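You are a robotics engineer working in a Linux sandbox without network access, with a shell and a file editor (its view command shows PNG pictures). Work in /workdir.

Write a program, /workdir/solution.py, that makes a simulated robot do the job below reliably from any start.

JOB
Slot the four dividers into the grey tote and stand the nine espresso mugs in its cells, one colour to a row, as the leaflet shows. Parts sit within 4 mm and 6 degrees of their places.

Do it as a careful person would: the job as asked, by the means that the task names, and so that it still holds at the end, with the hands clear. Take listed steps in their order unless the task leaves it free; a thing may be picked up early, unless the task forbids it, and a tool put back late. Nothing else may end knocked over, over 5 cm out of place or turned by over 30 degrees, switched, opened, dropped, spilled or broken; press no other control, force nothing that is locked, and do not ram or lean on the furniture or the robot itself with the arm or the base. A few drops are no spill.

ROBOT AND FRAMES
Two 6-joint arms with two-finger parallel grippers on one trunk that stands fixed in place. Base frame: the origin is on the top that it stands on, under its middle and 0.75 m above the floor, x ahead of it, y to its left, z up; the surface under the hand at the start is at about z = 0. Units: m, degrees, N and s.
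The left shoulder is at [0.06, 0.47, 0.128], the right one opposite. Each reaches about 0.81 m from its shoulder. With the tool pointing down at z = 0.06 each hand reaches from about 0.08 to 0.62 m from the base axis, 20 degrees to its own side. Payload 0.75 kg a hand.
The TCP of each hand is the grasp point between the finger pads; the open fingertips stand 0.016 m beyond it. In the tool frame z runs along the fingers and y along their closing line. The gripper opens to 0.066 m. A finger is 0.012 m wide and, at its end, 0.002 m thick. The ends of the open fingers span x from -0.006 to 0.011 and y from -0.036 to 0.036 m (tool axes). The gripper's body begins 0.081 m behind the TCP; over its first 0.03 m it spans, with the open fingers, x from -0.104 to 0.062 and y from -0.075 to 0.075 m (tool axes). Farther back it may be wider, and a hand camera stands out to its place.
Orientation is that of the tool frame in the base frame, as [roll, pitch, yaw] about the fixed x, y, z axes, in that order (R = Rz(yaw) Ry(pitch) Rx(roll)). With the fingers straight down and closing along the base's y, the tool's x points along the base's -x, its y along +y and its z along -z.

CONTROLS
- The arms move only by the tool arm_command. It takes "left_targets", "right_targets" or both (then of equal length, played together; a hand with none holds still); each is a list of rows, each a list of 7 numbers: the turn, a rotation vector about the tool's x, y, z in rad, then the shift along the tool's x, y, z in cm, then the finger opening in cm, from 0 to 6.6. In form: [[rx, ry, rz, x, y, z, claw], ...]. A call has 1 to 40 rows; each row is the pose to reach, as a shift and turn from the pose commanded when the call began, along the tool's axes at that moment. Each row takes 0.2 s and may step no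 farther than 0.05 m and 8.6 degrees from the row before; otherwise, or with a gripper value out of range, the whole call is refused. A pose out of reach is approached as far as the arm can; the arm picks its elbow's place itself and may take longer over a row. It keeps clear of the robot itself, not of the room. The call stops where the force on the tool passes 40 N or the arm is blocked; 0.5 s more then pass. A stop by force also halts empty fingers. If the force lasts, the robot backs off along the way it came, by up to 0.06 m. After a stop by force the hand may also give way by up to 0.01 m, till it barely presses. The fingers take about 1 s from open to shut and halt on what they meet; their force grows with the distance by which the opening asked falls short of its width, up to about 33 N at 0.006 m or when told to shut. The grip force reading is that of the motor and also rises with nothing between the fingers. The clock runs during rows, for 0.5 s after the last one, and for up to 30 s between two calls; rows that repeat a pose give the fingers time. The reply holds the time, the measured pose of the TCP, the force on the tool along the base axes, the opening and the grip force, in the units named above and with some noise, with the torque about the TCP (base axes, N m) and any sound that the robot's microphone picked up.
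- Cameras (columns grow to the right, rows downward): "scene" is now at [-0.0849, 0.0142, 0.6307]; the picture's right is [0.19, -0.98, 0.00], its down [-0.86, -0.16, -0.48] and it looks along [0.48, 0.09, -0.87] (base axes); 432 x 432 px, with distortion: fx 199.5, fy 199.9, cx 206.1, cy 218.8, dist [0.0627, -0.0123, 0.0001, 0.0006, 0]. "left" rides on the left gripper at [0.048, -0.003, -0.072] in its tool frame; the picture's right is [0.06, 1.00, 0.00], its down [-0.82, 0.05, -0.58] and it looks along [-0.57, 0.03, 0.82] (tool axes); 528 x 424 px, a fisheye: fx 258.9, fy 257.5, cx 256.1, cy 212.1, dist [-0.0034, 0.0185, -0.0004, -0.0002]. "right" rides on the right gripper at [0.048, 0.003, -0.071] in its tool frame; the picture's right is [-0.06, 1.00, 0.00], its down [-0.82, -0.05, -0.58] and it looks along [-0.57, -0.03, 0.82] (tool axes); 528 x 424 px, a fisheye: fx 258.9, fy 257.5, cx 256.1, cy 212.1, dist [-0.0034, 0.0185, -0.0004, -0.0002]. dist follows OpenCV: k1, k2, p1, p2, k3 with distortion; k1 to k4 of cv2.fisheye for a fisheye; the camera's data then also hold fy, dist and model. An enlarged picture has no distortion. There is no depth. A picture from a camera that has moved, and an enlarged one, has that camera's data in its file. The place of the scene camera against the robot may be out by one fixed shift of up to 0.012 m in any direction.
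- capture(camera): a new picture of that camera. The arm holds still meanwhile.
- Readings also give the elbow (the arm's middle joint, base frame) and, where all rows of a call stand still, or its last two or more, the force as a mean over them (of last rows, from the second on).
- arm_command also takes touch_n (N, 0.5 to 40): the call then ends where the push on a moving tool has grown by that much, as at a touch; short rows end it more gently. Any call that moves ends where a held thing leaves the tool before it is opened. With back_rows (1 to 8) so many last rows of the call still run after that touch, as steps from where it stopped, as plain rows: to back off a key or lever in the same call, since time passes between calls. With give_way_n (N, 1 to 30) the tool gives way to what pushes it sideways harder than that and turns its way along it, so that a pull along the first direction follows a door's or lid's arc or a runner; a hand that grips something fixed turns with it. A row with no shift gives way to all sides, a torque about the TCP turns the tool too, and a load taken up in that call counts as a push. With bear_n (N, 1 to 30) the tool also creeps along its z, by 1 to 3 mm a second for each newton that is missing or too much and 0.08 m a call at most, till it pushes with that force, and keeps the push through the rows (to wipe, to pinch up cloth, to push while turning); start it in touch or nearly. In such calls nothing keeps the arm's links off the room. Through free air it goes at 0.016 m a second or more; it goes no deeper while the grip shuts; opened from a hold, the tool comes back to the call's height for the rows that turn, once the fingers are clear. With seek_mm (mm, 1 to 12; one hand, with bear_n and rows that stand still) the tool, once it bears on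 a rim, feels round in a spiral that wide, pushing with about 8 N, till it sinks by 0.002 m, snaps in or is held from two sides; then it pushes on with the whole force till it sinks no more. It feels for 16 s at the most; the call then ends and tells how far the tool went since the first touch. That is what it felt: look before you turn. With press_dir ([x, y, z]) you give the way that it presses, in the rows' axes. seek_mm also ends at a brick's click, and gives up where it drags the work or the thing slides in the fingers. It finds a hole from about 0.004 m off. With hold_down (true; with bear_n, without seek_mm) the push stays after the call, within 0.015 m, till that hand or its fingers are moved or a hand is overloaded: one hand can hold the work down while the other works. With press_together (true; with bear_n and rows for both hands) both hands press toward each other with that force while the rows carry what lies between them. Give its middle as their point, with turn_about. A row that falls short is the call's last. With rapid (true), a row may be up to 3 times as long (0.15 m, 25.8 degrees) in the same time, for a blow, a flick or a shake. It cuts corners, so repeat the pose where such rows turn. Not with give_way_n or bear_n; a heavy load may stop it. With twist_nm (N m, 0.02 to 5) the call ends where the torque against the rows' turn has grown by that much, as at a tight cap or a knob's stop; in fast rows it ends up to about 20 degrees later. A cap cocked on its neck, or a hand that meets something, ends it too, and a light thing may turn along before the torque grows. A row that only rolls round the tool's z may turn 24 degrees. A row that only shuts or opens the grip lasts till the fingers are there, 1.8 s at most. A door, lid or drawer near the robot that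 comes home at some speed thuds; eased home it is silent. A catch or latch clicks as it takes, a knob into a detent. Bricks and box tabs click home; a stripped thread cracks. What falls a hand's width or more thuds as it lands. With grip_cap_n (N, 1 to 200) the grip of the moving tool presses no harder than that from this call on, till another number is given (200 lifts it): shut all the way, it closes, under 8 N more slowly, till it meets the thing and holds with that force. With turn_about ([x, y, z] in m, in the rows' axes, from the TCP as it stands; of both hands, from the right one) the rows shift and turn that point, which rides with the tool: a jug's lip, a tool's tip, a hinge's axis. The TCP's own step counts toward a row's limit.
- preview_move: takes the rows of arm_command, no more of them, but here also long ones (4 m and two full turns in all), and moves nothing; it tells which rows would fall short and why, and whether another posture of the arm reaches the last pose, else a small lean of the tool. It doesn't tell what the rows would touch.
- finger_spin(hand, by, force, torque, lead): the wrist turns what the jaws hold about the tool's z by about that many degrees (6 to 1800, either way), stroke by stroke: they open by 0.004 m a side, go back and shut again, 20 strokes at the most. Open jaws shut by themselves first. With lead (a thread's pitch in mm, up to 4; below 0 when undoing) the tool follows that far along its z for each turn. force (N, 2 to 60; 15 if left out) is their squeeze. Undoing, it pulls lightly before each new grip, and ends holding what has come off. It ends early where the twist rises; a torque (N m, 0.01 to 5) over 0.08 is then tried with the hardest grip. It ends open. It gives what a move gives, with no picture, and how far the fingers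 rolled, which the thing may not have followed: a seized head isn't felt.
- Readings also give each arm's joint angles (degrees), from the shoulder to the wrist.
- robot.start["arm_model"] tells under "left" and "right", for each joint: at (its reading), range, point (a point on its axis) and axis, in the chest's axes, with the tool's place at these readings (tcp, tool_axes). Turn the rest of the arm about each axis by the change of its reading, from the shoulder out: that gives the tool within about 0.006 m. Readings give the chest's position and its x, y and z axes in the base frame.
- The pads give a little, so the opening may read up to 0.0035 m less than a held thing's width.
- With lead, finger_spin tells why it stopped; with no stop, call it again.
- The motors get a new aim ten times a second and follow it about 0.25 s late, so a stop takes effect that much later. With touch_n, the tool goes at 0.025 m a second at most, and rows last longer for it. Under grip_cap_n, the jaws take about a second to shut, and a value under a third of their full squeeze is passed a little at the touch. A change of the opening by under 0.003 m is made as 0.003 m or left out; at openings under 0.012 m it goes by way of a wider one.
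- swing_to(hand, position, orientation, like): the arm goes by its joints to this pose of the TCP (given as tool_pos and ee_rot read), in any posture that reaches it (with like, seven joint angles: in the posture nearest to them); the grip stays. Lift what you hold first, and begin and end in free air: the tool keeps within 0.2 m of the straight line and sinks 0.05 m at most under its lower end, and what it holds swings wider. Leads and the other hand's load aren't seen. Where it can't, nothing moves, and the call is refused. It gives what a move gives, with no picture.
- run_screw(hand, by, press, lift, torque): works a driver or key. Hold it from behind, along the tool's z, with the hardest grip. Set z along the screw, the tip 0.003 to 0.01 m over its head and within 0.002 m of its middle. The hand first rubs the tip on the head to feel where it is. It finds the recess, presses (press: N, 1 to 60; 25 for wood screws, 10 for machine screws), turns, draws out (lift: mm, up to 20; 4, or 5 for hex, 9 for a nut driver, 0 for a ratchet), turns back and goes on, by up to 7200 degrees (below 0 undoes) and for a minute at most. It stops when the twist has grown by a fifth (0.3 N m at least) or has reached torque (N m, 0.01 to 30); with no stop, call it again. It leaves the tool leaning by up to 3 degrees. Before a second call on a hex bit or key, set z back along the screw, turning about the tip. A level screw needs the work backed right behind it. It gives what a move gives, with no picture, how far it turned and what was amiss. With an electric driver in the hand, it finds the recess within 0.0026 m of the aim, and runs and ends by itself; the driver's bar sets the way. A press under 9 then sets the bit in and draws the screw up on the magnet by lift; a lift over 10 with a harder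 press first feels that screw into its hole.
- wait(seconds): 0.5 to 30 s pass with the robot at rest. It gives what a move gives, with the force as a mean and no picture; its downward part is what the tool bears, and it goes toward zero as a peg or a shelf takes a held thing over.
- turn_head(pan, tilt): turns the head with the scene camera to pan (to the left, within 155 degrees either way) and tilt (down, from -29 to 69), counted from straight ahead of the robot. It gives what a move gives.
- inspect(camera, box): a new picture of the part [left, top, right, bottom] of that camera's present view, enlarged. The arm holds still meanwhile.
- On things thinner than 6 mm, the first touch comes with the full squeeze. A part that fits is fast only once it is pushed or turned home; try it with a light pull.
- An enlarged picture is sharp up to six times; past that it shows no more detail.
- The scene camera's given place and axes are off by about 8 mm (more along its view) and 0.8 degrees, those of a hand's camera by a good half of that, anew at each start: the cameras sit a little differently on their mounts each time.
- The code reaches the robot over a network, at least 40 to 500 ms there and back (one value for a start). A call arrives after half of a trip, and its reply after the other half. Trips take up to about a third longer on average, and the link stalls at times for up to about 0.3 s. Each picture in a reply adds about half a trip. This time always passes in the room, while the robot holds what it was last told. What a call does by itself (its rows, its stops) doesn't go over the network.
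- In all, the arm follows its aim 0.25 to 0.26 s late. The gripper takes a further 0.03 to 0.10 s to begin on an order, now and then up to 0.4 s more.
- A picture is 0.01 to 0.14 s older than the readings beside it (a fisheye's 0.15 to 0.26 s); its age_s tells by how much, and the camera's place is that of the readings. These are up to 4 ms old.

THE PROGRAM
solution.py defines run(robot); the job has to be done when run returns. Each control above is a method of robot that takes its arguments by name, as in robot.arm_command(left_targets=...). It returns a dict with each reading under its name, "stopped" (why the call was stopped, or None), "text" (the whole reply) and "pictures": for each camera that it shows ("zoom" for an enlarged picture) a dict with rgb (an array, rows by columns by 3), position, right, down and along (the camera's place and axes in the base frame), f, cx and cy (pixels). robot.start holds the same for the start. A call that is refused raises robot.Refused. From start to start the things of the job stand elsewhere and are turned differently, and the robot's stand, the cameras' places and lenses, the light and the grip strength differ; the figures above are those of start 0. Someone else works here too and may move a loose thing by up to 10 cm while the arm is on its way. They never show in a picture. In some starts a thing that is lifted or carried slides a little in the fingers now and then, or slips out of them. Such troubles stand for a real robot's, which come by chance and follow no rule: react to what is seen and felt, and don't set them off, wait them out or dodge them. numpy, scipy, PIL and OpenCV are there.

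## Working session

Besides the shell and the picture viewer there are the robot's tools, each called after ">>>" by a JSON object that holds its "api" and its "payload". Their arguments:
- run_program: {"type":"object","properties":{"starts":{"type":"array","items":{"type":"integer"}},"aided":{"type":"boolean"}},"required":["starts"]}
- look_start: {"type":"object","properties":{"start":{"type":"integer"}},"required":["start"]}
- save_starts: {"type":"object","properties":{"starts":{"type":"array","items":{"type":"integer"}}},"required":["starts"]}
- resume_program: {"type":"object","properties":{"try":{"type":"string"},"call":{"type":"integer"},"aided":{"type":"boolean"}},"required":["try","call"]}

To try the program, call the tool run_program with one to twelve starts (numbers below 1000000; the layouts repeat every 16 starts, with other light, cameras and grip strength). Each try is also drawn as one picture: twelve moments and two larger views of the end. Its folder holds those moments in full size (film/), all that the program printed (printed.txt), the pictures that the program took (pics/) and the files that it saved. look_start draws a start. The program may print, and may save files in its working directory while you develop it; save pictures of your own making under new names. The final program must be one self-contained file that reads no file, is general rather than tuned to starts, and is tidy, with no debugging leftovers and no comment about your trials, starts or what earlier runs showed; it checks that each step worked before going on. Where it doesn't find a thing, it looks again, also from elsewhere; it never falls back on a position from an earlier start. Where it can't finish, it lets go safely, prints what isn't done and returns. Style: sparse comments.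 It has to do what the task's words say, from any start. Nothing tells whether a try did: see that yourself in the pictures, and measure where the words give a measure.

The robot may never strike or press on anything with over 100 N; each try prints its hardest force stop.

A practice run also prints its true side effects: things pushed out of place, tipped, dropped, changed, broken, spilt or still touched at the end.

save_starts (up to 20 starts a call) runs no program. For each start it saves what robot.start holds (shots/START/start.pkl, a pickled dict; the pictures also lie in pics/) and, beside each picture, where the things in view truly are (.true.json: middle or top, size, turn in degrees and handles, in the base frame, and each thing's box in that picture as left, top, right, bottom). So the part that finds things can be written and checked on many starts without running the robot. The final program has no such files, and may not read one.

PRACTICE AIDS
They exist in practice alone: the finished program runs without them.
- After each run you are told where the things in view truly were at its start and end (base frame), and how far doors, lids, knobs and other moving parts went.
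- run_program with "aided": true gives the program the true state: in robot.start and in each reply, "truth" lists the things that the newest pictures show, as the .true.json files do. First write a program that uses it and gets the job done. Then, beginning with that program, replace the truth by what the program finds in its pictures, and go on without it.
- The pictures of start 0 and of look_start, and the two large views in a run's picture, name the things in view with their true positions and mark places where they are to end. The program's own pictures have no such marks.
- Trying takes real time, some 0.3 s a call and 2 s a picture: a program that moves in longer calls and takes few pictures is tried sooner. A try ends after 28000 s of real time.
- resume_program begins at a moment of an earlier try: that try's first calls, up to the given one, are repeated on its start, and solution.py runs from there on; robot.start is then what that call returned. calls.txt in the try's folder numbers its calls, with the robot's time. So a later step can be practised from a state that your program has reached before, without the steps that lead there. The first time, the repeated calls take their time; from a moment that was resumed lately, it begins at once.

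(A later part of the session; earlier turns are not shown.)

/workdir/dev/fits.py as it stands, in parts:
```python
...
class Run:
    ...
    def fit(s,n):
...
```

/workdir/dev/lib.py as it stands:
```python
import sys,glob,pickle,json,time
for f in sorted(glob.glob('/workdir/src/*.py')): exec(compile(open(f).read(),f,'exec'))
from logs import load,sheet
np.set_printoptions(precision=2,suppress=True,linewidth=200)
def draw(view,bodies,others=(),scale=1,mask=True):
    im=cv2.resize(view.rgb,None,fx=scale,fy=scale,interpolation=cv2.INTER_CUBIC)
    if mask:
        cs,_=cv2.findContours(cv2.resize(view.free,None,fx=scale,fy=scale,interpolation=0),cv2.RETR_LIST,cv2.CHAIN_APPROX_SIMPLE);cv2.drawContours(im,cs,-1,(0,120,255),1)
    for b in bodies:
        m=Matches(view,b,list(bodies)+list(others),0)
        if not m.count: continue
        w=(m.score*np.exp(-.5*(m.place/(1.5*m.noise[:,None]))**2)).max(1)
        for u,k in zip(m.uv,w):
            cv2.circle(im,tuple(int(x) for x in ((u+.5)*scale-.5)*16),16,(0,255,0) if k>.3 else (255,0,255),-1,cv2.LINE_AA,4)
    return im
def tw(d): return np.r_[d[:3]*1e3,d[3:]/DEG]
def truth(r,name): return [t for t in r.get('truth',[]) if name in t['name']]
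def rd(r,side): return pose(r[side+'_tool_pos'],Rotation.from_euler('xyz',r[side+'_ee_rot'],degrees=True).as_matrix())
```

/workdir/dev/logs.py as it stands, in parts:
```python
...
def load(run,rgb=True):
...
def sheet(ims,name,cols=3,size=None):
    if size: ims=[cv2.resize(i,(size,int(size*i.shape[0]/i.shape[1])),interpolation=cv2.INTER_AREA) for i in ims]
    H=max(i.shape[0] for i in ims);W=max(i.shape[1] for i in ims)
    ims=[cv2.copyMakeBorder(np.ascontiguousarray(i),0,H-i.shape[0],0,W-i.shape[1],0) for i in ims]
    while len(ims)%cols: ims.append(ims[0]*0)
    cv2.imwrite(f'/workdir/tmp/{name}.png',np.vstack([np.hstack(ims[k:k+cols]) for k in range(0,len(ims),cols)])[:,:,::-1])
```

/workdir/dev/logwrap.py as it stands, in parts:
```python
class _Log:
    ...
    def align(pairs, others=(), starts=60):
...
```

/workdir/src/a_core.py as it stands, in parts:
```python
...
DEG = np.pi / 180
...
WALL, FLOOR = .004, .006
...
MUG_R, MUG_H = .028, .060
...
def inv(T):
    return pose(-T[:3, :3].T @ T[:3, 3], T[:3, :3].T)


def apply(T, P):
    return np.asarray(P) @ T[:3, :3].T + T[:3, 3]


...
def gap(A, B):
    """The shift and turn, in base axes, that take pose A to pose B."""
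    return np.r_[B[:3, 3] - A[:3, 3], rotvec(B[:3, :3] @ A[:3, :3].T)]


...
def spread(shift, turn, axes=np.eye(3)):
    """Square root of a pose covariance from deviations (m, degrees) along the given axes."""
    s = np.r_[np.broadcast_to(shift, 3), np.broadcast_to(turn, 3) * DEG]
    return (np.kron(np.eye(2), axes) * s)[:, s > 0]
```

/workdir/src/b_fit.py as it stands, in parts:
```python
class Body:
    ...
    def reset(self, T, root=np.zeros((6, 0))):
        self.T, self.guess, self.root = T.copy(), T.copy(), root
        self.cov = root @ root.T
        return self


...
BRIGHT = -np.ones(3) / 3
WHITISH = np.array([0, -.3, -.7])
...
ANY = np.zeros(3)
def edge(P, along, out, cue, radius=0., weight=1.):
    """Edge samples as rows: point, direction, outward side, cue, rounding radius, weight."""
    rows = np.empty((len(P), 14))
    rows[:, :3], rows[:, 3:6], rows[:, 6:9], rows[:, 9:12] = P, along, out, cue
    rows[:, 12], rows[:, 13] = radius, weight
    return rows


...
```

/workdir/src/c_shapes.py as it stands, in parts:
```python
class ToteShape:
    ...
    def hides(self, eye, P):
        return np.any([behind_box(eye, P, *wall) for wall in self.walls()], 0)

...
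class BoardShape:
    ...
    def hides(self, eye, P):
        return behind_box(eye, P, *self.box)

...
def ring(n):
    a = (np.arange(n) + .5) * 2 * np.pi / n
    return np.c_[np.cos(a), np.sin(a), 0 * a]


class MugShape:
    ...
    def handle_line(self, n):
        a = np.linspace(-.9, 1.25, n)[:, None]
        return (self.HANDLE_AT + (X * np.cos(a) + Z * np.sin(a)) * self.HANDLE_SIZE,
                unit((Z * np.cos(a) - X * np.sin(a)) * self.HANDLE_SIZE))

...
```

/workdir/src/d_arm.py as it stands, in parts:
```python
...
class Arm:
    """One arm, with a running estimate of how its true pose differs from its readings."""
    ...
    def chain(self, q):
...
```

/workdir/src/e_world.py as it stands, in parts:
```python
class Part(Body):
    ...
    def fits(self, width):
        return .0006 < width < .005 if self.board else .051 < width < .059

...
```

View /workdir/tmp/a.png

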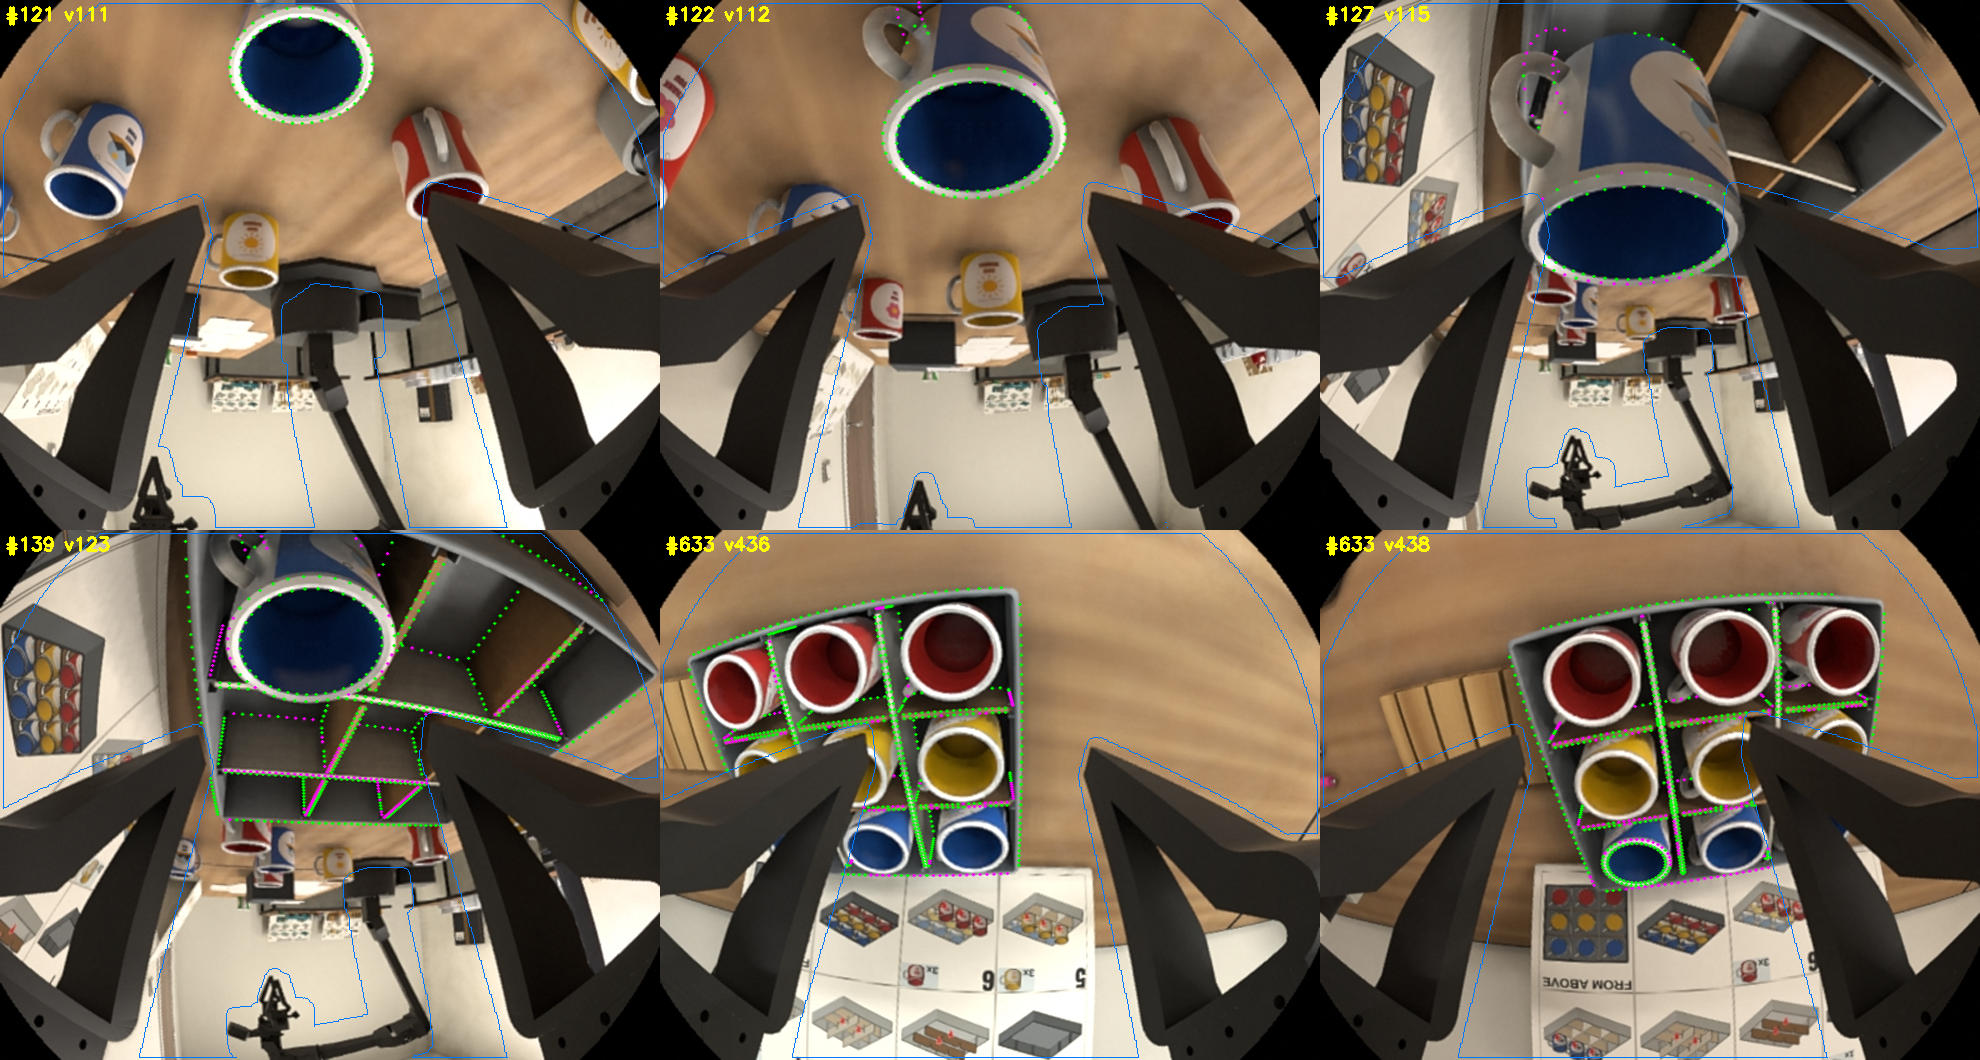

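View /workdir/tmp/b.png

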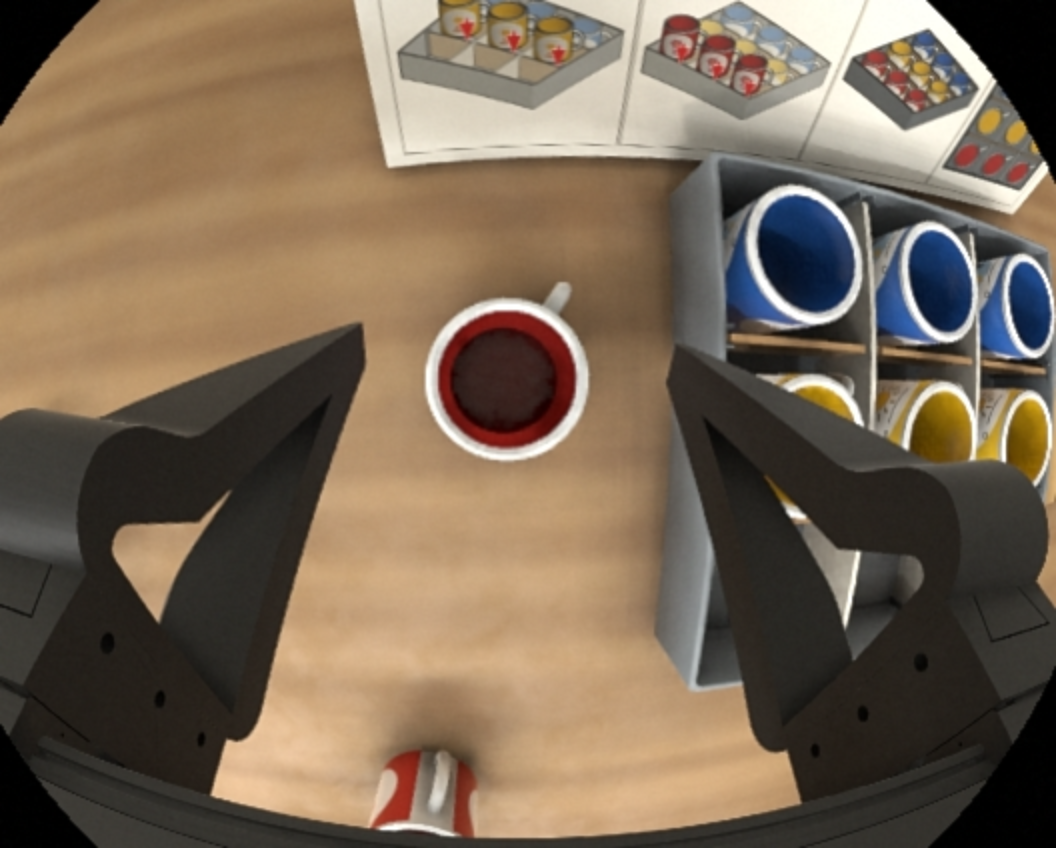

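```bash
cd /workdir/dev && python3 - <<'E'
from fits import *
ims=[]
for run,call in (('015_start2',537),('015_start14',696),('015_start4',681)):
    L=load(run,rgb=False);k=0;got=0
    for name,kw,r in L:
        if name in('start','note'): continue
        k+=1
        if call-3<=k<=call:
            print(run,k,name,r.get('left_tool_pos'),r.get('left_ee_rot'),r.get('left_grip_width'),(r.get('text') or '')[:0], r.get('stopped'))
            if k==call: print([l for l in r['text'].splitlines() if 'sound' in l or 'heard' in l]); print([ (t['name'],t['centre'],t.get('yaw'),t.get('size')) for t in r.get('truth',[]) if 'red esp' in t['name']])
        if k>call and r.get('pictures') and got<3:
            p=list(r['pictures'].values())[0]
            if got in (0,2): ims.append(cv2.imread(p['file'])[:,:,::-1])
            got+=1
            if got==3: print([ {a:b for a,b in t.items() if a!='box'} for t in r.get('truth',[]) if 'red esp' in t['name']])
sheet(ims,'a',2)
E
grep -B3 "TROUBLE \[537\]" ../runs/015_start2/out.txt | cut -c1-150;  grep -E "PLAN red" ../runs/015_start{2,14,4}/out.txt | cut -c1-150 | head -12
```

```text
015_start2 534 arm_command [0.3925, 0.2449, 0.0614] [-178.8, -0.6, -121.0] 0.0659  None
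015_start2 535 arm_command [0.3927, 0.2447, 0.0607] [-178.7, -0.7, -121.1] 0.0554  None
015_start2 536 arm_command [0.3927, 0.2447, 0.0607] [-178.7, -0.7, -121.1] 0.0554  None
015_start2 537 arm_command [0.3932, 0.2444, 0.1412] [-178.9, -0.5, -121.5] 0.0  stopped in row 10 (left hand): the held thing left the tool; the commanded pose is now the measured one
[]
[('red espresso mug', [0.458, 0.106, 0.03], -178.0, [0.073, 0.056, 0.06]), ('red espresso mug', [0.455, 0.201, 0.023], -101.0, [0.073, 0.056, 0.06]), ('red espresso mug', [0.255, 0.26, 0.03], 83.0, [0.073, 0.056, 0.06])]
[{'name': 'red espresso mug', 'centre': [0.458, 0.106, 0.03], 'size': [0.073, 0.056, 0.06], 'yaw': -178.0, 'tilt': 0, 'foot_top_z': [0.0, 0.06]}, {'name': 'red espresso mug', 'centre': [0.455, 0.201, 0.023], 'size': [0.073, 0.056, 0.06], 'yaw': -101.0, 'tilt': 90, 'foot_top_z': [-0.022, 0.067]}, {'name': 'red espresso mug', 'centre': [0.255, 0.26, 0.03], 'size': [0.073, 0.056, 0.06], 'yaw': 83.0, 'tilt': 0, 'foot_top_z': [0.0, 0.06]}]
015_start14 693 arm_command [0.4558, 0.1889, 0.0628] [178.6, -21.5, -22.3] 0.0657  None
015_start14 694 arm_command [0.456, 0.1889, 0.0623] [178.6, -21.7, -22.3] 0.0537  None
015_start14 695 arm_command [0.456, 0.1889, 0.0623] [178.6, -21.7, -22.3] 0.0537  None
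015_start14 696 arm_command [0.4564, 0.1887, 0.1441] [178.6, -21.9, -22.7] 0.0  stopped in row 11 (left hand): the held thing left the tool; the commanded pose is now the measured one
[]
[('red espresso mug', [0.434, 0.131, 0.025], -24.0, [0.073, 0.056, 0.06]), ('red espresso mug', [0.346, 0.306, 0.03], -10.0, [0.073, 0.056, 0.06]), ('red espresso mug', [0.26, 0.201, 0.03], 8.0, [0.073, 0.056, 0.06])]
[{'name': 'red espresso mug', 'centre': [0.434, 0.131, 0.025], 'size': [0.073, 0.056, 0.06], 'yaw': -24.0, 'tilt': 90, 'foot_top_z': [-0.011, 0.062]}, {'name': 'red espresso mug', 'centre': [0.346, 0.306, 0.03], 'size': [0.073, 0.056, 0.06], 'yaw': -10.0, 'tilt': 0, 'foot_top_z': [0.0, 0.06]}, {'name': 'red espresso mug', 'centre': [0.26, 0.201, 0.03], 'size': [0.073, 0.056, 0.06], 'yaw': 8.0, 'tilt': 0, 'foot_top_z': [0.0, 0.06]}]
015_start4 678 arm_command [0.41, 0.1227, 0.0636] [179.0, -11.5, -20.2] 0.0659  None
015_start4 679 arm_command [0.41, 0.1228, 0.0628] [179.0, -11.5, -20.2] 0.0536  None
015_start4 680 arm_command [0.4101, 0.1227, 0.0628] [178.9, -11.6, -20.3] 0.0536  None
015_start4 681 arm_command [0.4098, 0.1203, 0.1279] [178.5, -11.8, -20.9] 0.0  stopped in row 8 (left hand): the held thing left the tool; the commanded pose is now the measured one
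[]
[('red espresso mug', [0.418, 0.121, 0.03], -28.0, [0.073, 0.056, 0.06]), ('red espresso mug', [0.282, -0.156, 0.036], -49.0, [0.073, 0.056, 0.06]), ('red espresso mug', [0.235, 0.29, 0.03], 166.0, [0.073, 0.056, 0.06])]
[{'name': 'red espresso mug', 'centre': [0.418, 0.121, 0.03], 'size': [0.073, 0.056, 0.06], 'yaw': -28.0, 'tilt': 0, 'foot_top_z': [0.0, 0.06]}, {'name': 'red espresso mug', 'centre': [0.282, -0.156, 0.036], 'size': [0.073, 0.056, 0.06], 'yaw': -49.0, 'tilt': 0, 'foot_top_z': [0.006, 0.066]}, {'name': 'red espresso mug', 'centre': [0.235, 0.29, 0.03], 'size': [0.073, 0.056, 0.06], 'yaw': 166.0, 'tilt': 0, 'foot_top_z': [0.0, 0.06]}]
    #323 examine v232:r77/100 | v232(0.7 0.1) red(0.4 0.2)
  approach [ 0.1 -0.4 -0.1 -0.3  0.1  0.1]
    #324 examine v233:r80/101 | v233(0.2 0.1) red(0.3 0.9)
TROUBLE [537] left arm: stopped in row 10 (left hand): the held thing left the tool; the commanded pose is now the measured one
../runs/015_start2/out.txt:[525 t=643] PLAN red 0 [417.5 268.8] -124 left turn 0 lean 0 shift -3 stage [190.   0.] 4.5s
../runs/015_start2/out.txt:[560 t=686] PLAN red 0 [278.6 271.9] 88 left turn 0 lean 0 shift -3 stage [190.   0.] 2.9s
../runs/015_start2/out.txt:[590 t=729] PLAN red 0 [190.7   0. ] -180 right turn 16 lean 0 shift -3 final 2.5s
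../runs/015_start2/out.txt:[635 t=785] PLAN red 1 [493.2 129.4] -176 left turn 0 lean 0 shift -3 stage [190.   0.] 1.9s
../runs/015_start2/out.txt:[663 t=827] PLAN red 1 [190.1  -0.2] 180 right turn 16 lean 0 shift -3 final 1.8s
../runs/015_start14/out.txt:[677 t=681] PLAN red 0 [464.2 186.7] 4 left turn 16 lean 22 shift -5 final 3.7s
../runs/015_start14/out.txt:[720 t=730] PLAN red 0 [257.3 200.7] 8 left turn 0 lean 0 shift -3 stage [190.   0.] 3.9s
../runs/015_start14/out.txt:[750 t=777] PLAN red 0 [190.1   0.3] 180 right turn 16 lean 0 shift -3 final 2.7s
../runs/015_start14/out.txt:[795 t=830] PLAN red 1 [343.4 308.5] 36 left turn 16 lean 12 shift -4 final 1.4s
../runs/015_start4/out.txt:[595 t=863] PLAN red 0 [134.9 267.1] -112 left turn 0 lean 0 shift -3 stage [150.   0.] 4.4s
../runs/015_start4/out.txt:[626 t=924] PLAN red 0 [150.1   0.5] -180 right turn 16 lean 0 shift -3 final 4.0s
../runs/015_start4/out.txt:[668 t=993] PLAN red 1 [428.3 121.3] -36 left turn 16 lean 12 shift -4 final 2.2s
```

View /workdir/tmp/a.png

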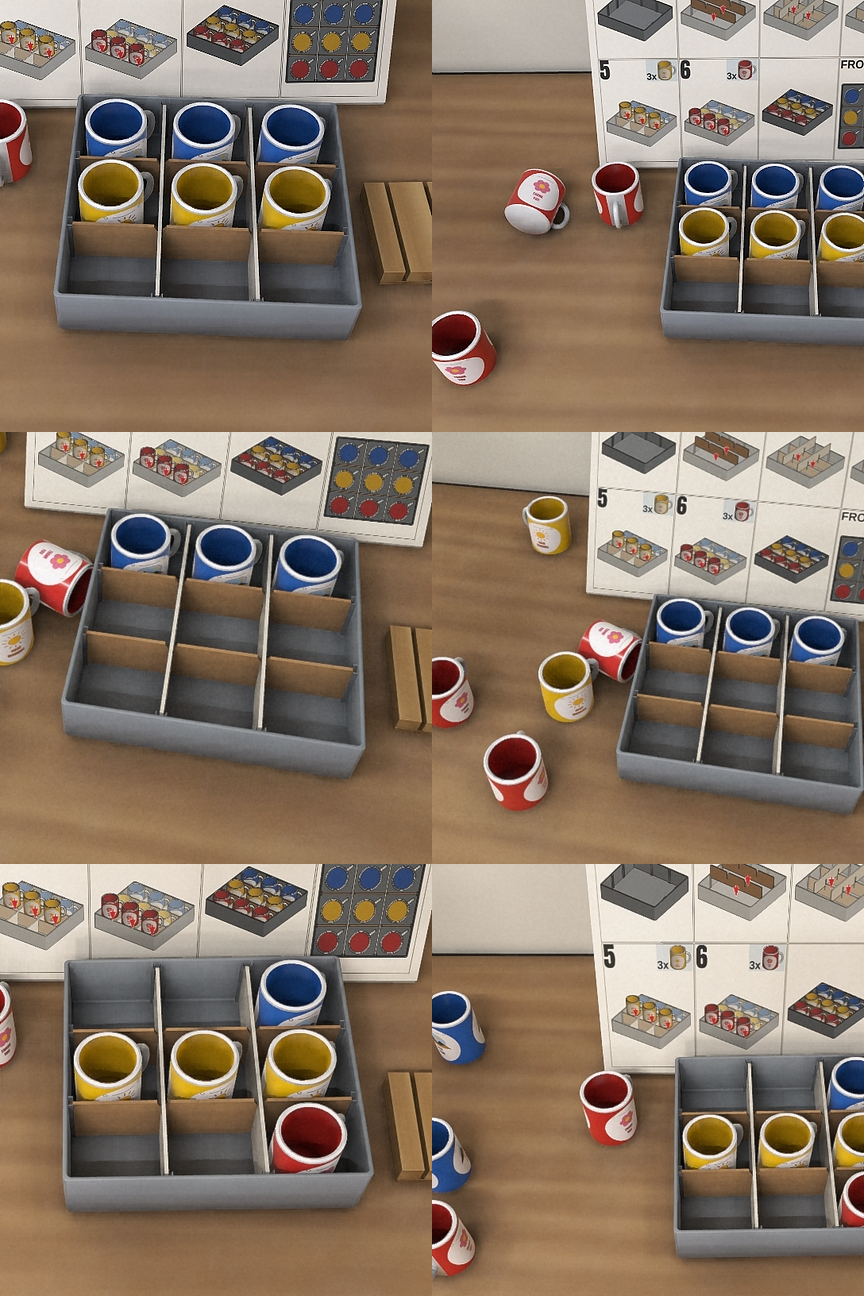

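```bash
cd /workdir/dev && cat > t20.py <<'E'
# collects the landing fits: (run, see_held fit, landmark fit, lean, z shortfall)
from fits import *
import re
out=[]
for run in sys.argv[1:]:
    r=Run(run)
    class R: start=dict(r.L[0][2]); 
    R.start['pictures']={c:dict(p,rgb=np.zeros((9,9,3),np.uint8)) for c,p in R.start['pictures'].items()}
    arms={s:Arm(R,s) for s in('left','right')}
    last=None;hist=[]
    for name,kw,rep in r.L:
        if name!='note': continue
        if kw['name']=='lag': last=kw
        if kw['name']=='fit' and kw['who']=='measure_load' and last['load'] in('red','blue','yellow') and not last['learn']:
            a=arms[last['side']];d=gap(a.chain(last['want'])[0],a.chain(last['q'])[0])
            f0=r.fits[kw['n']-1];v0,m0=[f0['objs'][i] for i in f0['pairs'][0]];v1=kw['objs'][kw['pairs'][0][0]]
            M=v1['T']@inv(v0['T'])@m0['T'];eye=apply(inv(M),v1['T'][:3,3])
            out.append(dict(run=run,n=kw['n'],d=d,z=M[2,3]-FLOOR-MUG_H,eye=eye,T=a.chain(last['q'])[0],side=last['side'],q=last['q'],push=last['push'],dq=last['q']-last['want']))
pickle.dump(out,open('../tmp/land.pkl','wb'))
E
python3 t20.py 015_start{2,3,4,6,7,8,9,10,11,13,14,15} && python3 - <<'E'
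import pickle,numpy as np
np.set_printoptions(precision=1,suppress=True,linewidth=200)
A=pickle.load(open('/workdir/tmp/land.pkl','rb'));print(len(A))
off=np.array([np.degrees(np.arctan2(np.hypot(*a['eye'][:2]),a['eye'][2])) for a in A]);z=np.array([a['z'] for a in A])*1e3;d=np.array([a['d'][:3] for a in A])*1e3
for lo,hi in((0,10),(10,20),(20,30),(30,45),(45,55),(55,90)):
    k=(off>=lo)&(off<hi)
    if k.any(): print(lo,hi,k.sum(),'z %.2f sd %.2f'%(z[k].mean(),z[k].std()),'short',d[k].mean(0),d[k].std(0))
for run in sorted({a['run'] for a in A}):
    k=np.array([a['run']==run for a in A]);print(run,k.sum(),'z %.2f sd %.2f'%(z[k].mean(),z[k].std()),'short',d[k].mean(0),d[k].std(0))
E
```

```text
271
0 10 63 z 2.54 sd 0.36 short [ 0.8 -0.6  1.9] [0.8 0.7 0.4]
10 20 63 z 2.30 sd 0.40 short [ 0.2 -0.3  1.6] [0.7 0.7 0.5]
20 30 73 z 2.25 sd 0.39 short [ 0.  -0.2  1.6] [0.6 0.8 0.5]
30 45 53 z 2.17 sd 0.35 short [-0.1 -0.   1.6] [0.6 0.8 0.5]
45 55 10 z 1.63 sd 0.50 short [-0.2  0.   1.2] [0.7 0.4 0.4]
55 90 9 z 1.80 sd 0.55 short [-0.3 -0.4  1.3] [0.4 0.5 0.9]
015_start10 43 z 2.55 sd 0.50 short [ 0.1 -0.5  1.9] [0.7 0.8 0.4]
015_start11 28 z 2.16 sd 0.36 short [-0.3  0.3  1.3] [0.5 0.7 0.3]
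015_start13 12 z 1.91 sd 0.29 short [ 0.3 -0.2  1.2] [0.5 0.7 0.4]
015_start14 33 z 2.18 sd 0.28 short [ 0.3 -0.5  1.5] [0.4 0.5 0.3]
015_start15 11 z 2.19 sd 0.31 short [ 0.6 -0.2  1.8] [0.6 0.7 0.3]
015_start2 15 z 2.18 sd 0.36 short [ 0.3 -0.1  1.8] [0.7 0.7 0.4]
015_start3 27 z 2.19 sd 0.33 short [ 0.6 -0.1  1.7] [0.7 0.8 0.4]
015_start4 22 z 2.13 sd 0.51 short [-0.3  0.   1.4] [0.7 1.1 0.5]
015_start6 17 z 2.43 sd 0.23 short [-0.2 -0.8  2.3] [0.7 0.5 0.3]
015_start7 31 z 2.34 sd 0.36 short [ 0.7 -0.4  1.8] [0.8 0.6 0.4]
015_start8 10 z 2.47 sd 0.48 short [ 0.4 -0.7  1.6] [0.8 0.8 0.5]
015_start9 22 z 2.25 sd 0.61 short [ 0.1 -0.5  1.7] [0.5 0.5 0.7]
```

```bash
cd /workdir/dev && cat > t21.py <<'E'
from fits import *
A=pickle.load(open('../tmp/land.pkl','rb'))[::3]
runs={k:Run(k) for k in {a['run'] for a in A}}
D=[]
for a in A:
    r=runs[a['run']];pairs,_=r.fit(a['n']-1);kw=r.fits[a['n']];v1=kw['objs'][kw['pairs'][0][0]]
    D.append((pairs[0],v1['T'],a))
off=np.array([np.degrees(np.arctan2(np.hypot(*a['eye'][:2]),a['eye'][2])) for a in A])
def make(ri,ro,lip,rad,foot,fz,H=.06):
    class S(MugShape):
        def edges(self,eye):
            out=ring(40);along=np.cross(Z,out)
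            rows=[edge(out*ri-Z*lip,along,-out,BRIGHT,rad),edge(out*ro-Z*lip,along,out,BRIGHT,rad,weight=.7)]
            f=(out@eye>MUG_R+.004)&(out[:,0]<.9)
            rows.append(edge(out[f]*foot-Z*(H-fz),along[f],out[f],ANY,fz,weight=.4))
            P,al=self.handle_line(12);seen=~self.hides(eye,P,.002);side=np.cross(al,eye-P)[seen]
            rows+=[edge(P[seen],al[seen],s*side,WHITISH,self.HANDLE_R) for s in(1,-1)]
            return np.vstack(rows)
    return S()
for p in [(.0235,.0277,.001,0,.027,0),(.024,.028,.001,0,.027,0),(.024,.028,.002,0,.027,0),(.026,.026,.002,.002,.027,0),(.0255,.026,.002,.002,.027,0),(.0255,.0265,.0015,.0015,.027,0),(.025,.027,.001,.001,.027,0),(.0245,.027,.001,.001,.027,0),(.0255,.0255,.0025,.0025,.027,0)]:
    R=[]
    for (v,m),T,a in D:
        m.shape=make(*p);s=align([(v,m)],starts=12)[v,m][0];M=T@inv(v.T)@m.T
        R.append((s,(M[2,3]-FLOOR-MUG_H)*1e3,np.arccos(M[2,2])/DEG))
    R=np.array(R);print(np.array(p)*1e3,'share %.3f tilt %.2f'%(R[:,0].mean(),R[:,2].mean()),'z',np.array([R[(off>=lo)&(off<hi),1].mean() for lo,hi in((0,10),(10,25),(25,45),(45,90))]),'sh',np.array([R[(off>=lo)&(off<hi),0].mean() for lo,hi in((0,10),(10,25),(25,45),(45,90))]))
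E
python3 t21.py; python3 - <<'E'
import sys;sys.path.insert(0,'/workdir/dev')
from fits import *
r=Run('015_start10');pairs,_=r.fit(127);im=pairs[0][0].rgb[10:250,140:400]
r2=Run('015_start14');L=[p for p in r2.pics.values() if p.get('model')=='fisheye']
A=pickle.load(open('/workdir/tmp/land.pkl','rb'));a=[a for a in A if a['run']=='015_start10' and np.hypot(*a['eye'][:2])>.035 and a['eye'][2]>.05][0]
im2=r.fit(a['n']-1)[0][0][0].rgb[30:270,130:390]
sheet([cv2.resize(i,None,fx=3,fy=3,interpolation=cv2.INTER_CUBIC) for i in (im,im2)],'a',2)
E
```

```text
[23.5 27.7  1.   0.  27.   0. ] share 0.813 tilt 0.62 z [2.56 2.16 2.23 1.76] sh [0.88 0.8  0.81 0.69]
[24. 28.  1.  0. 27.  0.] share 0.727 tilt 1.13 z [1.16 0.85 1.33 1.23] sh [0.79 0.71 0.73 0.63]
[24. 28.  2.  0. 27.  0.] share 0.732 tilt 0.99 z [2.11 1.78 2.35 2.46] sh [0.79 0.71 0.73 0.64]
[26. 26.  2.  2. 27.  0.] share 0.779 tilt 1.19 z [2.2  2.12 2.51 2.33] sh [0.85 0.78 0.76 0.58]
[25.5 26.   2.   2.  27.   0. ] share 0.804 tilt 0.71 z [3.13 2.96 3.16 3.36] sh [0.89 0.83 0.75 0.59]
[25.5 26.5  1.5  1.5 27.   0. ] share 0.779 tilt 1.17 z [1.71 1.58 1.98 1.94] sh [0.84 0.77 0.78 0.63]
[25. 27.  1.  1. 27.  0.] share 0.773 tilt 1.25 z [1.21 1.02 1.44 1.36] sh [0.82 0.75 0.78 0.71]
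[24.5 27.   1.   1.  27.   0. ] share 0.837 tilt 0.81 z [2.18 2.   2.09 1.79] sh [0.9  0.84 0.82 0.67]
[25.5 25.5  2.5  2.5 27.   0. ] share 0.672 tilt 0.88 z [4.62 4.37 4.91 4.82] sh [0.69 0.69 0.66 0.6 ]
```

View /workdir/tmp/a.png

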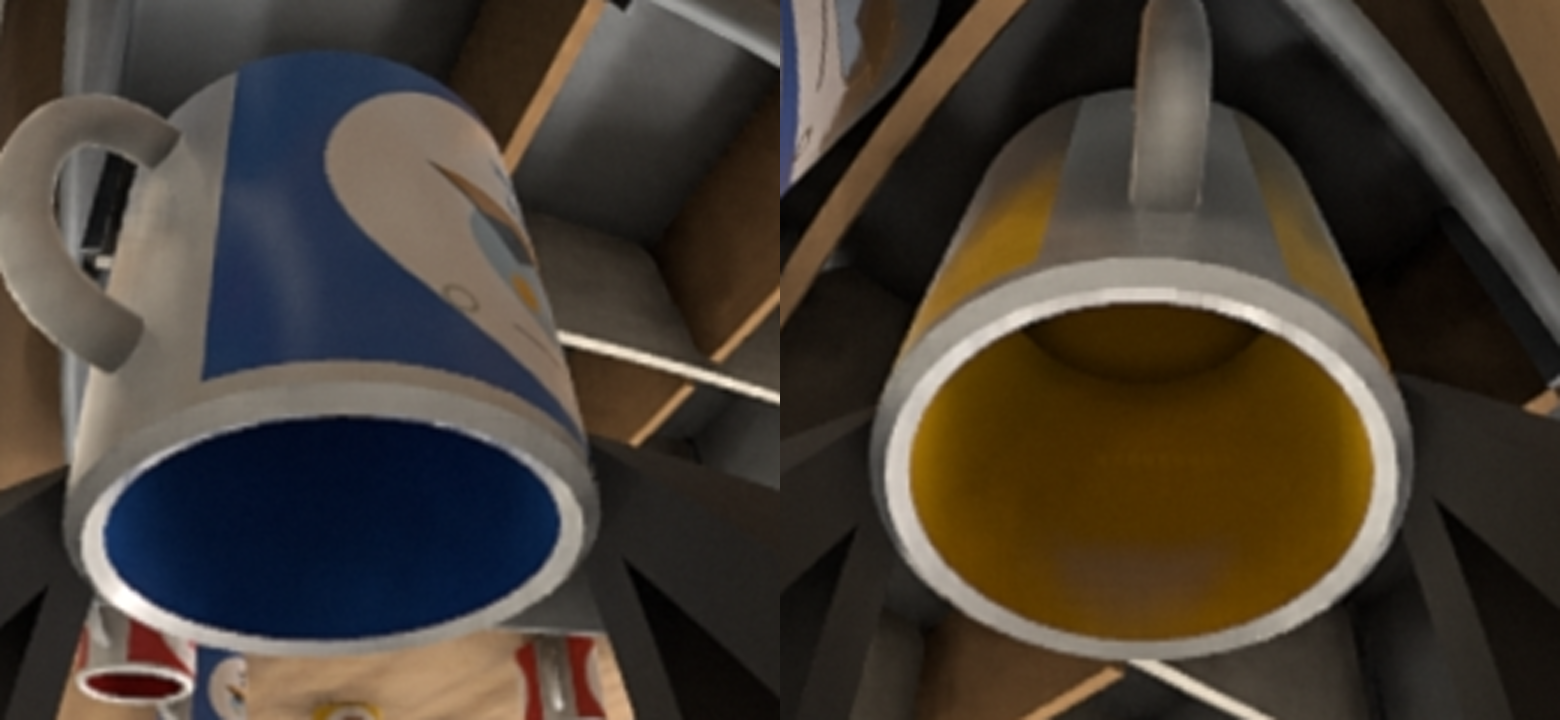

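```bash
cd /workdir/dev && cat > t22.py <<'E'
from fits import *
from multiprocessing import Pool
A=pickle.load(open('../tmp/land.pkl','rb'))
off=np.array([np.degrees(np.arctan2(np.hypot(*a['eye'][:2]),a['eye'][2])) for a in A])
A=[a for k,(a,o) in enumerate(zip(A,off)) if k%5==0 or o>45];off=np.array([np.degrees(np.arctan2(np.hypot(*a['eye'][:2]),a['eye'][2])) for a in A])
runs={k:Run(k) for k in {a['run'] for a in A}}
D=[]
for a in A:
    r=runs[a['run']];pairs,_=r.fit(a['n']-1);kw=r.fits[a['n']];v1=kw['objs'][kw['pairs'][0][0]]
    D.append((pairs[0],v1['T'],a))
def make(p):
    ri,li,ai,ro,lo,ao,foot,hx,hz,sx,sz,hr=p*1e-3
    class S(MugShape):
        HANDLE_AT,HANDLE_SIZE,HANDLE_R=np.array([hx,0,hz]),np.array([sx,0,sz]),hr
        def edges(self,eye):
            out=ring(40);along=np.cross(Z,out)
            rows=[edge(out*ri-Z*li,along,-out,BRIGHT,ai),edge(out*ro-Z*lo,along,out,BRIGHT,ao,weight=.7)]
            f=(out@eye>MUG_R+.004)&(out[:,0]<.9)
            rows.append(edge(out[f]*foot-Z*.06,along[f],out[f],ANY,weight=.4))
            P,al=self.handle_line(12);seen=~self.hides(eye,P,.002);side=np.cross(al,eye-P)[seen]
            rows+=[edge(P[seen],al[seen],s*side,WHITISH,self.HANDLE_R) for s in(1,-1)]
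            return np.vstack(rows)
    return S()
def ev(p):
    R=[]
    for (v,m),T,a in D:
        m.shape=make(p);s=align([(v,m)],starts=6)[v,m][0];M=T@inv(v.T)@m.T
        R.append((s,(M[2,3]-FLOOR-MUG_H)*1e3,np.arccos(min(1,M[2,2]))/DEG))
    R=np.array(R);return R[:,0].mean()-.02*(R[:,1]**2).mean(),R
p=np.array([24.5,-1,1,27,-1,1,27,30.8,-27.5,11.5,17,3.]);best=ev(p)[0];print(best)
with Pool(os.cpu_count() if (os:=__import__('os')) else 4) as P:
  for step in (.8,.8,.4,.4,.4,.2,.2):
    C=[p+s*step*np.eye(12)[i] for i in range(12) for s in(1,-1)]+[p+s*step*np.array(d+[0]*(12-len(d))) for s in(1,-1) for d in([1,0,1],[0,0,0,1,0,-1],[0,1,0,0,1],[1,1,1],[0,0,0,-1,1,1])]
    V=np.array([x[0] for x in P.map(ev,C)]);o=np.argsort(-V)
    for k in o[:8]:
        if V[k]>best:
            pass
    base=p.copy();b0=best
    for k in o[:6]:
        if V[k]<=b0: break
        c=p+C[k]-base;v=ev(c)[0]
        if v>best: p,best=c,v
    R=ev(p)[1];print(p,'%.3f share %.3f z %.2f sd %.2f tilt %.2f'%(best,R[:,0].mean(),R[:,1].mean(),R[:,1].std(),R[:,2].mean()),flush=True)
E
nproc; OMP_NUM_THREADS=1 OPENBLAS_NUM_THREADS=1 timeout 570 python3 t22.py
```

```text
2
0.798458772646267
[ 23.7  -1.    0.2  27.8  -1.    0.2  27.   31.6 -27.5  11.5  17.8   3. ] 0.829 share 0.833 z -0.17 sd 0.45 tilt 0.50
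[ 23.7  -1.    0.2  27.8  -1.    0.2  27.   31.6 -26.7  11.5  18.6   3. ] 0.831 share 0.838 z -0.26 sd 0.52 tilt 0.59
[ 24.1  -0.6   0.6  27.8  -0.6   0.2  27.4  31.6 -26.7  11.5  18.6   3.4] 0.847 share 0.851 z -0.07 sd 0.47 tilt 1.66
[ 23.7  -0.6   0.2  27.8  -0.6   0.2  27.8  31.2 -27.1  11.1  18.2   3.4] 0.854 share 0.859 z -0.03 sd 0.48 tilt 1.34
[ 23.7  -0.6   0.2  27.4  -0.6   0.6  27.8  31.2 -27.5  11.1  17.8   3.4] 0.856 share 0.861 z -0.07 sd 0.48 tilt 1.19
[ 23.7  -0.6   0.2  27.4  -0.6   0.6  27.8  31.2 -27.7  11.1  17.8   3.4] 0.857 share 0.862 z -0.06 sd 0.47 tilt 1.17
[ 23.7  -0.6   0.2  27.4  -0.6   0.6  27.8  31.2 -27.7  11.1  17.8   3.4] 0.857 share 0.862 z -0.06 sd 0.47 tilt 1.17
```

```bash
cd /workdir/dev && cat > t23.py <<'E'
from fits import *
D=[]
for run in ['015_start%d'%k for k in (2,3,4,6,7,9,10,11,14,15)]:
    r=Run(run)
    for n,f in r.fits.items():
        if f['who']=='verify' and len({p[0] for p in f['pairs']})==1 and len(D)<200:
            pairs,oth=r.fit(n);v,m=pairs[0];T=m.T
            if f['res'][0][0]<.6 or n%2: continue
            align(pairs[1:],oth,12);v.reset(v.T);D.append((v,m,T,oth))
print(len(D))
def make(p):
    ri,li,ai,ro,lo,ao,foot,hx,hz,sx,sz,hr=p*1e-3
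    class S(MugShape):
        HANDLE_AT,HANDLE_SIZE,HANDLE_R=np.array([hx,0,hz]),np.array([sx,0,sz]),hr
        def edges(self,eye):
            out=ring(40);along=np.cross(Z,out)
            rows=[edge(out*ri-Z*li,along,-out,BRIGHT,ai),edge(out*ro-Z*lo,along,out,BRIGHT,ao,weight=.7)]
            f=(out@eye>MUG_R+.004)&(out[:,0]<.9)
            rows.append(edge(out[f]*foot-Z*.06,along[f],out[f],ANY,weight=.4))
            P,al=self.handle_line(12);seen=~self.hides(eye,P,.002);side=np.cross(al,eye-P)[seen]
            rows+=[edge(P[seen],al[seen],s*side,WHITISH,self.HANDLE_R) for s in(1,-1)]
            return np.vstack(rows)
    return S()
def ev(p):
    R=[]
    for v,m,T,oth in D:
        m.shape=make(np.array(p,float));m.reset(T,spread([.002,.002,.003],[4,4,4],T[:3,:3]));s=align([(v,m)],oth,starts=6)[v,m][0]
        d=gap(np.eye(4),inv(T)@m.T);R.append((s,*tw(d)))
    R=np.array(R);print(p,'share %.3f'%R[:,0].mean(),R[:,1:].mean(0),'sd',R[:,1:].std(0))
ev([23.5,1,0,27.7,1,0,27,30.8,-29.5,11.5,17,3])
ev([23.5,-1,0,28,-1,0,27,31.6,-27.5,11.5,17.8,3])
ev([23.7,-.6,.2,27.4,-.6,.6,27.8,31.2,-27.7,11.1,17.8,3.4])
ev([23.5,-1,0,28,-1,0,27.8,31.2,-27.7,11.1,17.8,3.4])
ev([23.5,-1,0,28,-1,0,27.4,31.2,-28.7,11.1,17.8,3.4])
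ev([23.5,-1,0,28,-1,0,27.8,31.2,-30,11.1,17.8,3.4])
E
python3 t23.py
```

```text
46
[23.5, 1, 0, 27.7, 1, 0, 27, 30.8, -29.5, 11.5, 17, 3] share 0.755 [ 0.32  0.12  2.08 -0.22 -1.13 -0.03] sd [0.28 0.12 0.41 1.19 0.69 0.48]
[23.5, -1, 0, 28, -1, 0, 27, 31.6, -27.5, 11.5, 17.8, 3] share 0.832 [ 0.21  0.08 -0.55 -0.3  -0.94  0.07] sd [0.18 0.08 0.4  1.05 0.57 0.48]
[23.7, -0.6, 0.2, 27.4, -0.6, 0.6, 27.8, 31.2, -27.7, 11.1, 17.8, 3.4] share 0.869 [ 0.2   0.12 -0.38 -0.9  -0.2   0.24] sd [0.13 0.06 0.39 0.73 0.77 0.46]
[23.5, -1, 0, 28, -1, 0, 27.8, 31.2, -27.7, 11.1, 17.8, 3.4] share 0.863 [ 0.2   0.11 -0.76 -0.88 -0.16  0.22] sd [0.13 0.05 0.4  0.71 0.7  0.46]
[23.5, -1, 0, 28, -1, 0, 27.4, 31.2, -28.7, 11.1, 17.8, 3.4] share 0.861 [ 0.21  0.12 -0.72 -0.93 -0.3   0.17] sd [0.14 0.06 0.41 0.83 0.7  0.45]
[23.5, -1, 0, 28, -1, 0, 27.8, 31.2, -30, 11.1, 17.8, 3.4] share 0.859 [ 0.19  0.1  -0.74 -0.76 -0.3   0.07] sd [0.13 0.05 0.41 0.68 0.65 0.45]
```

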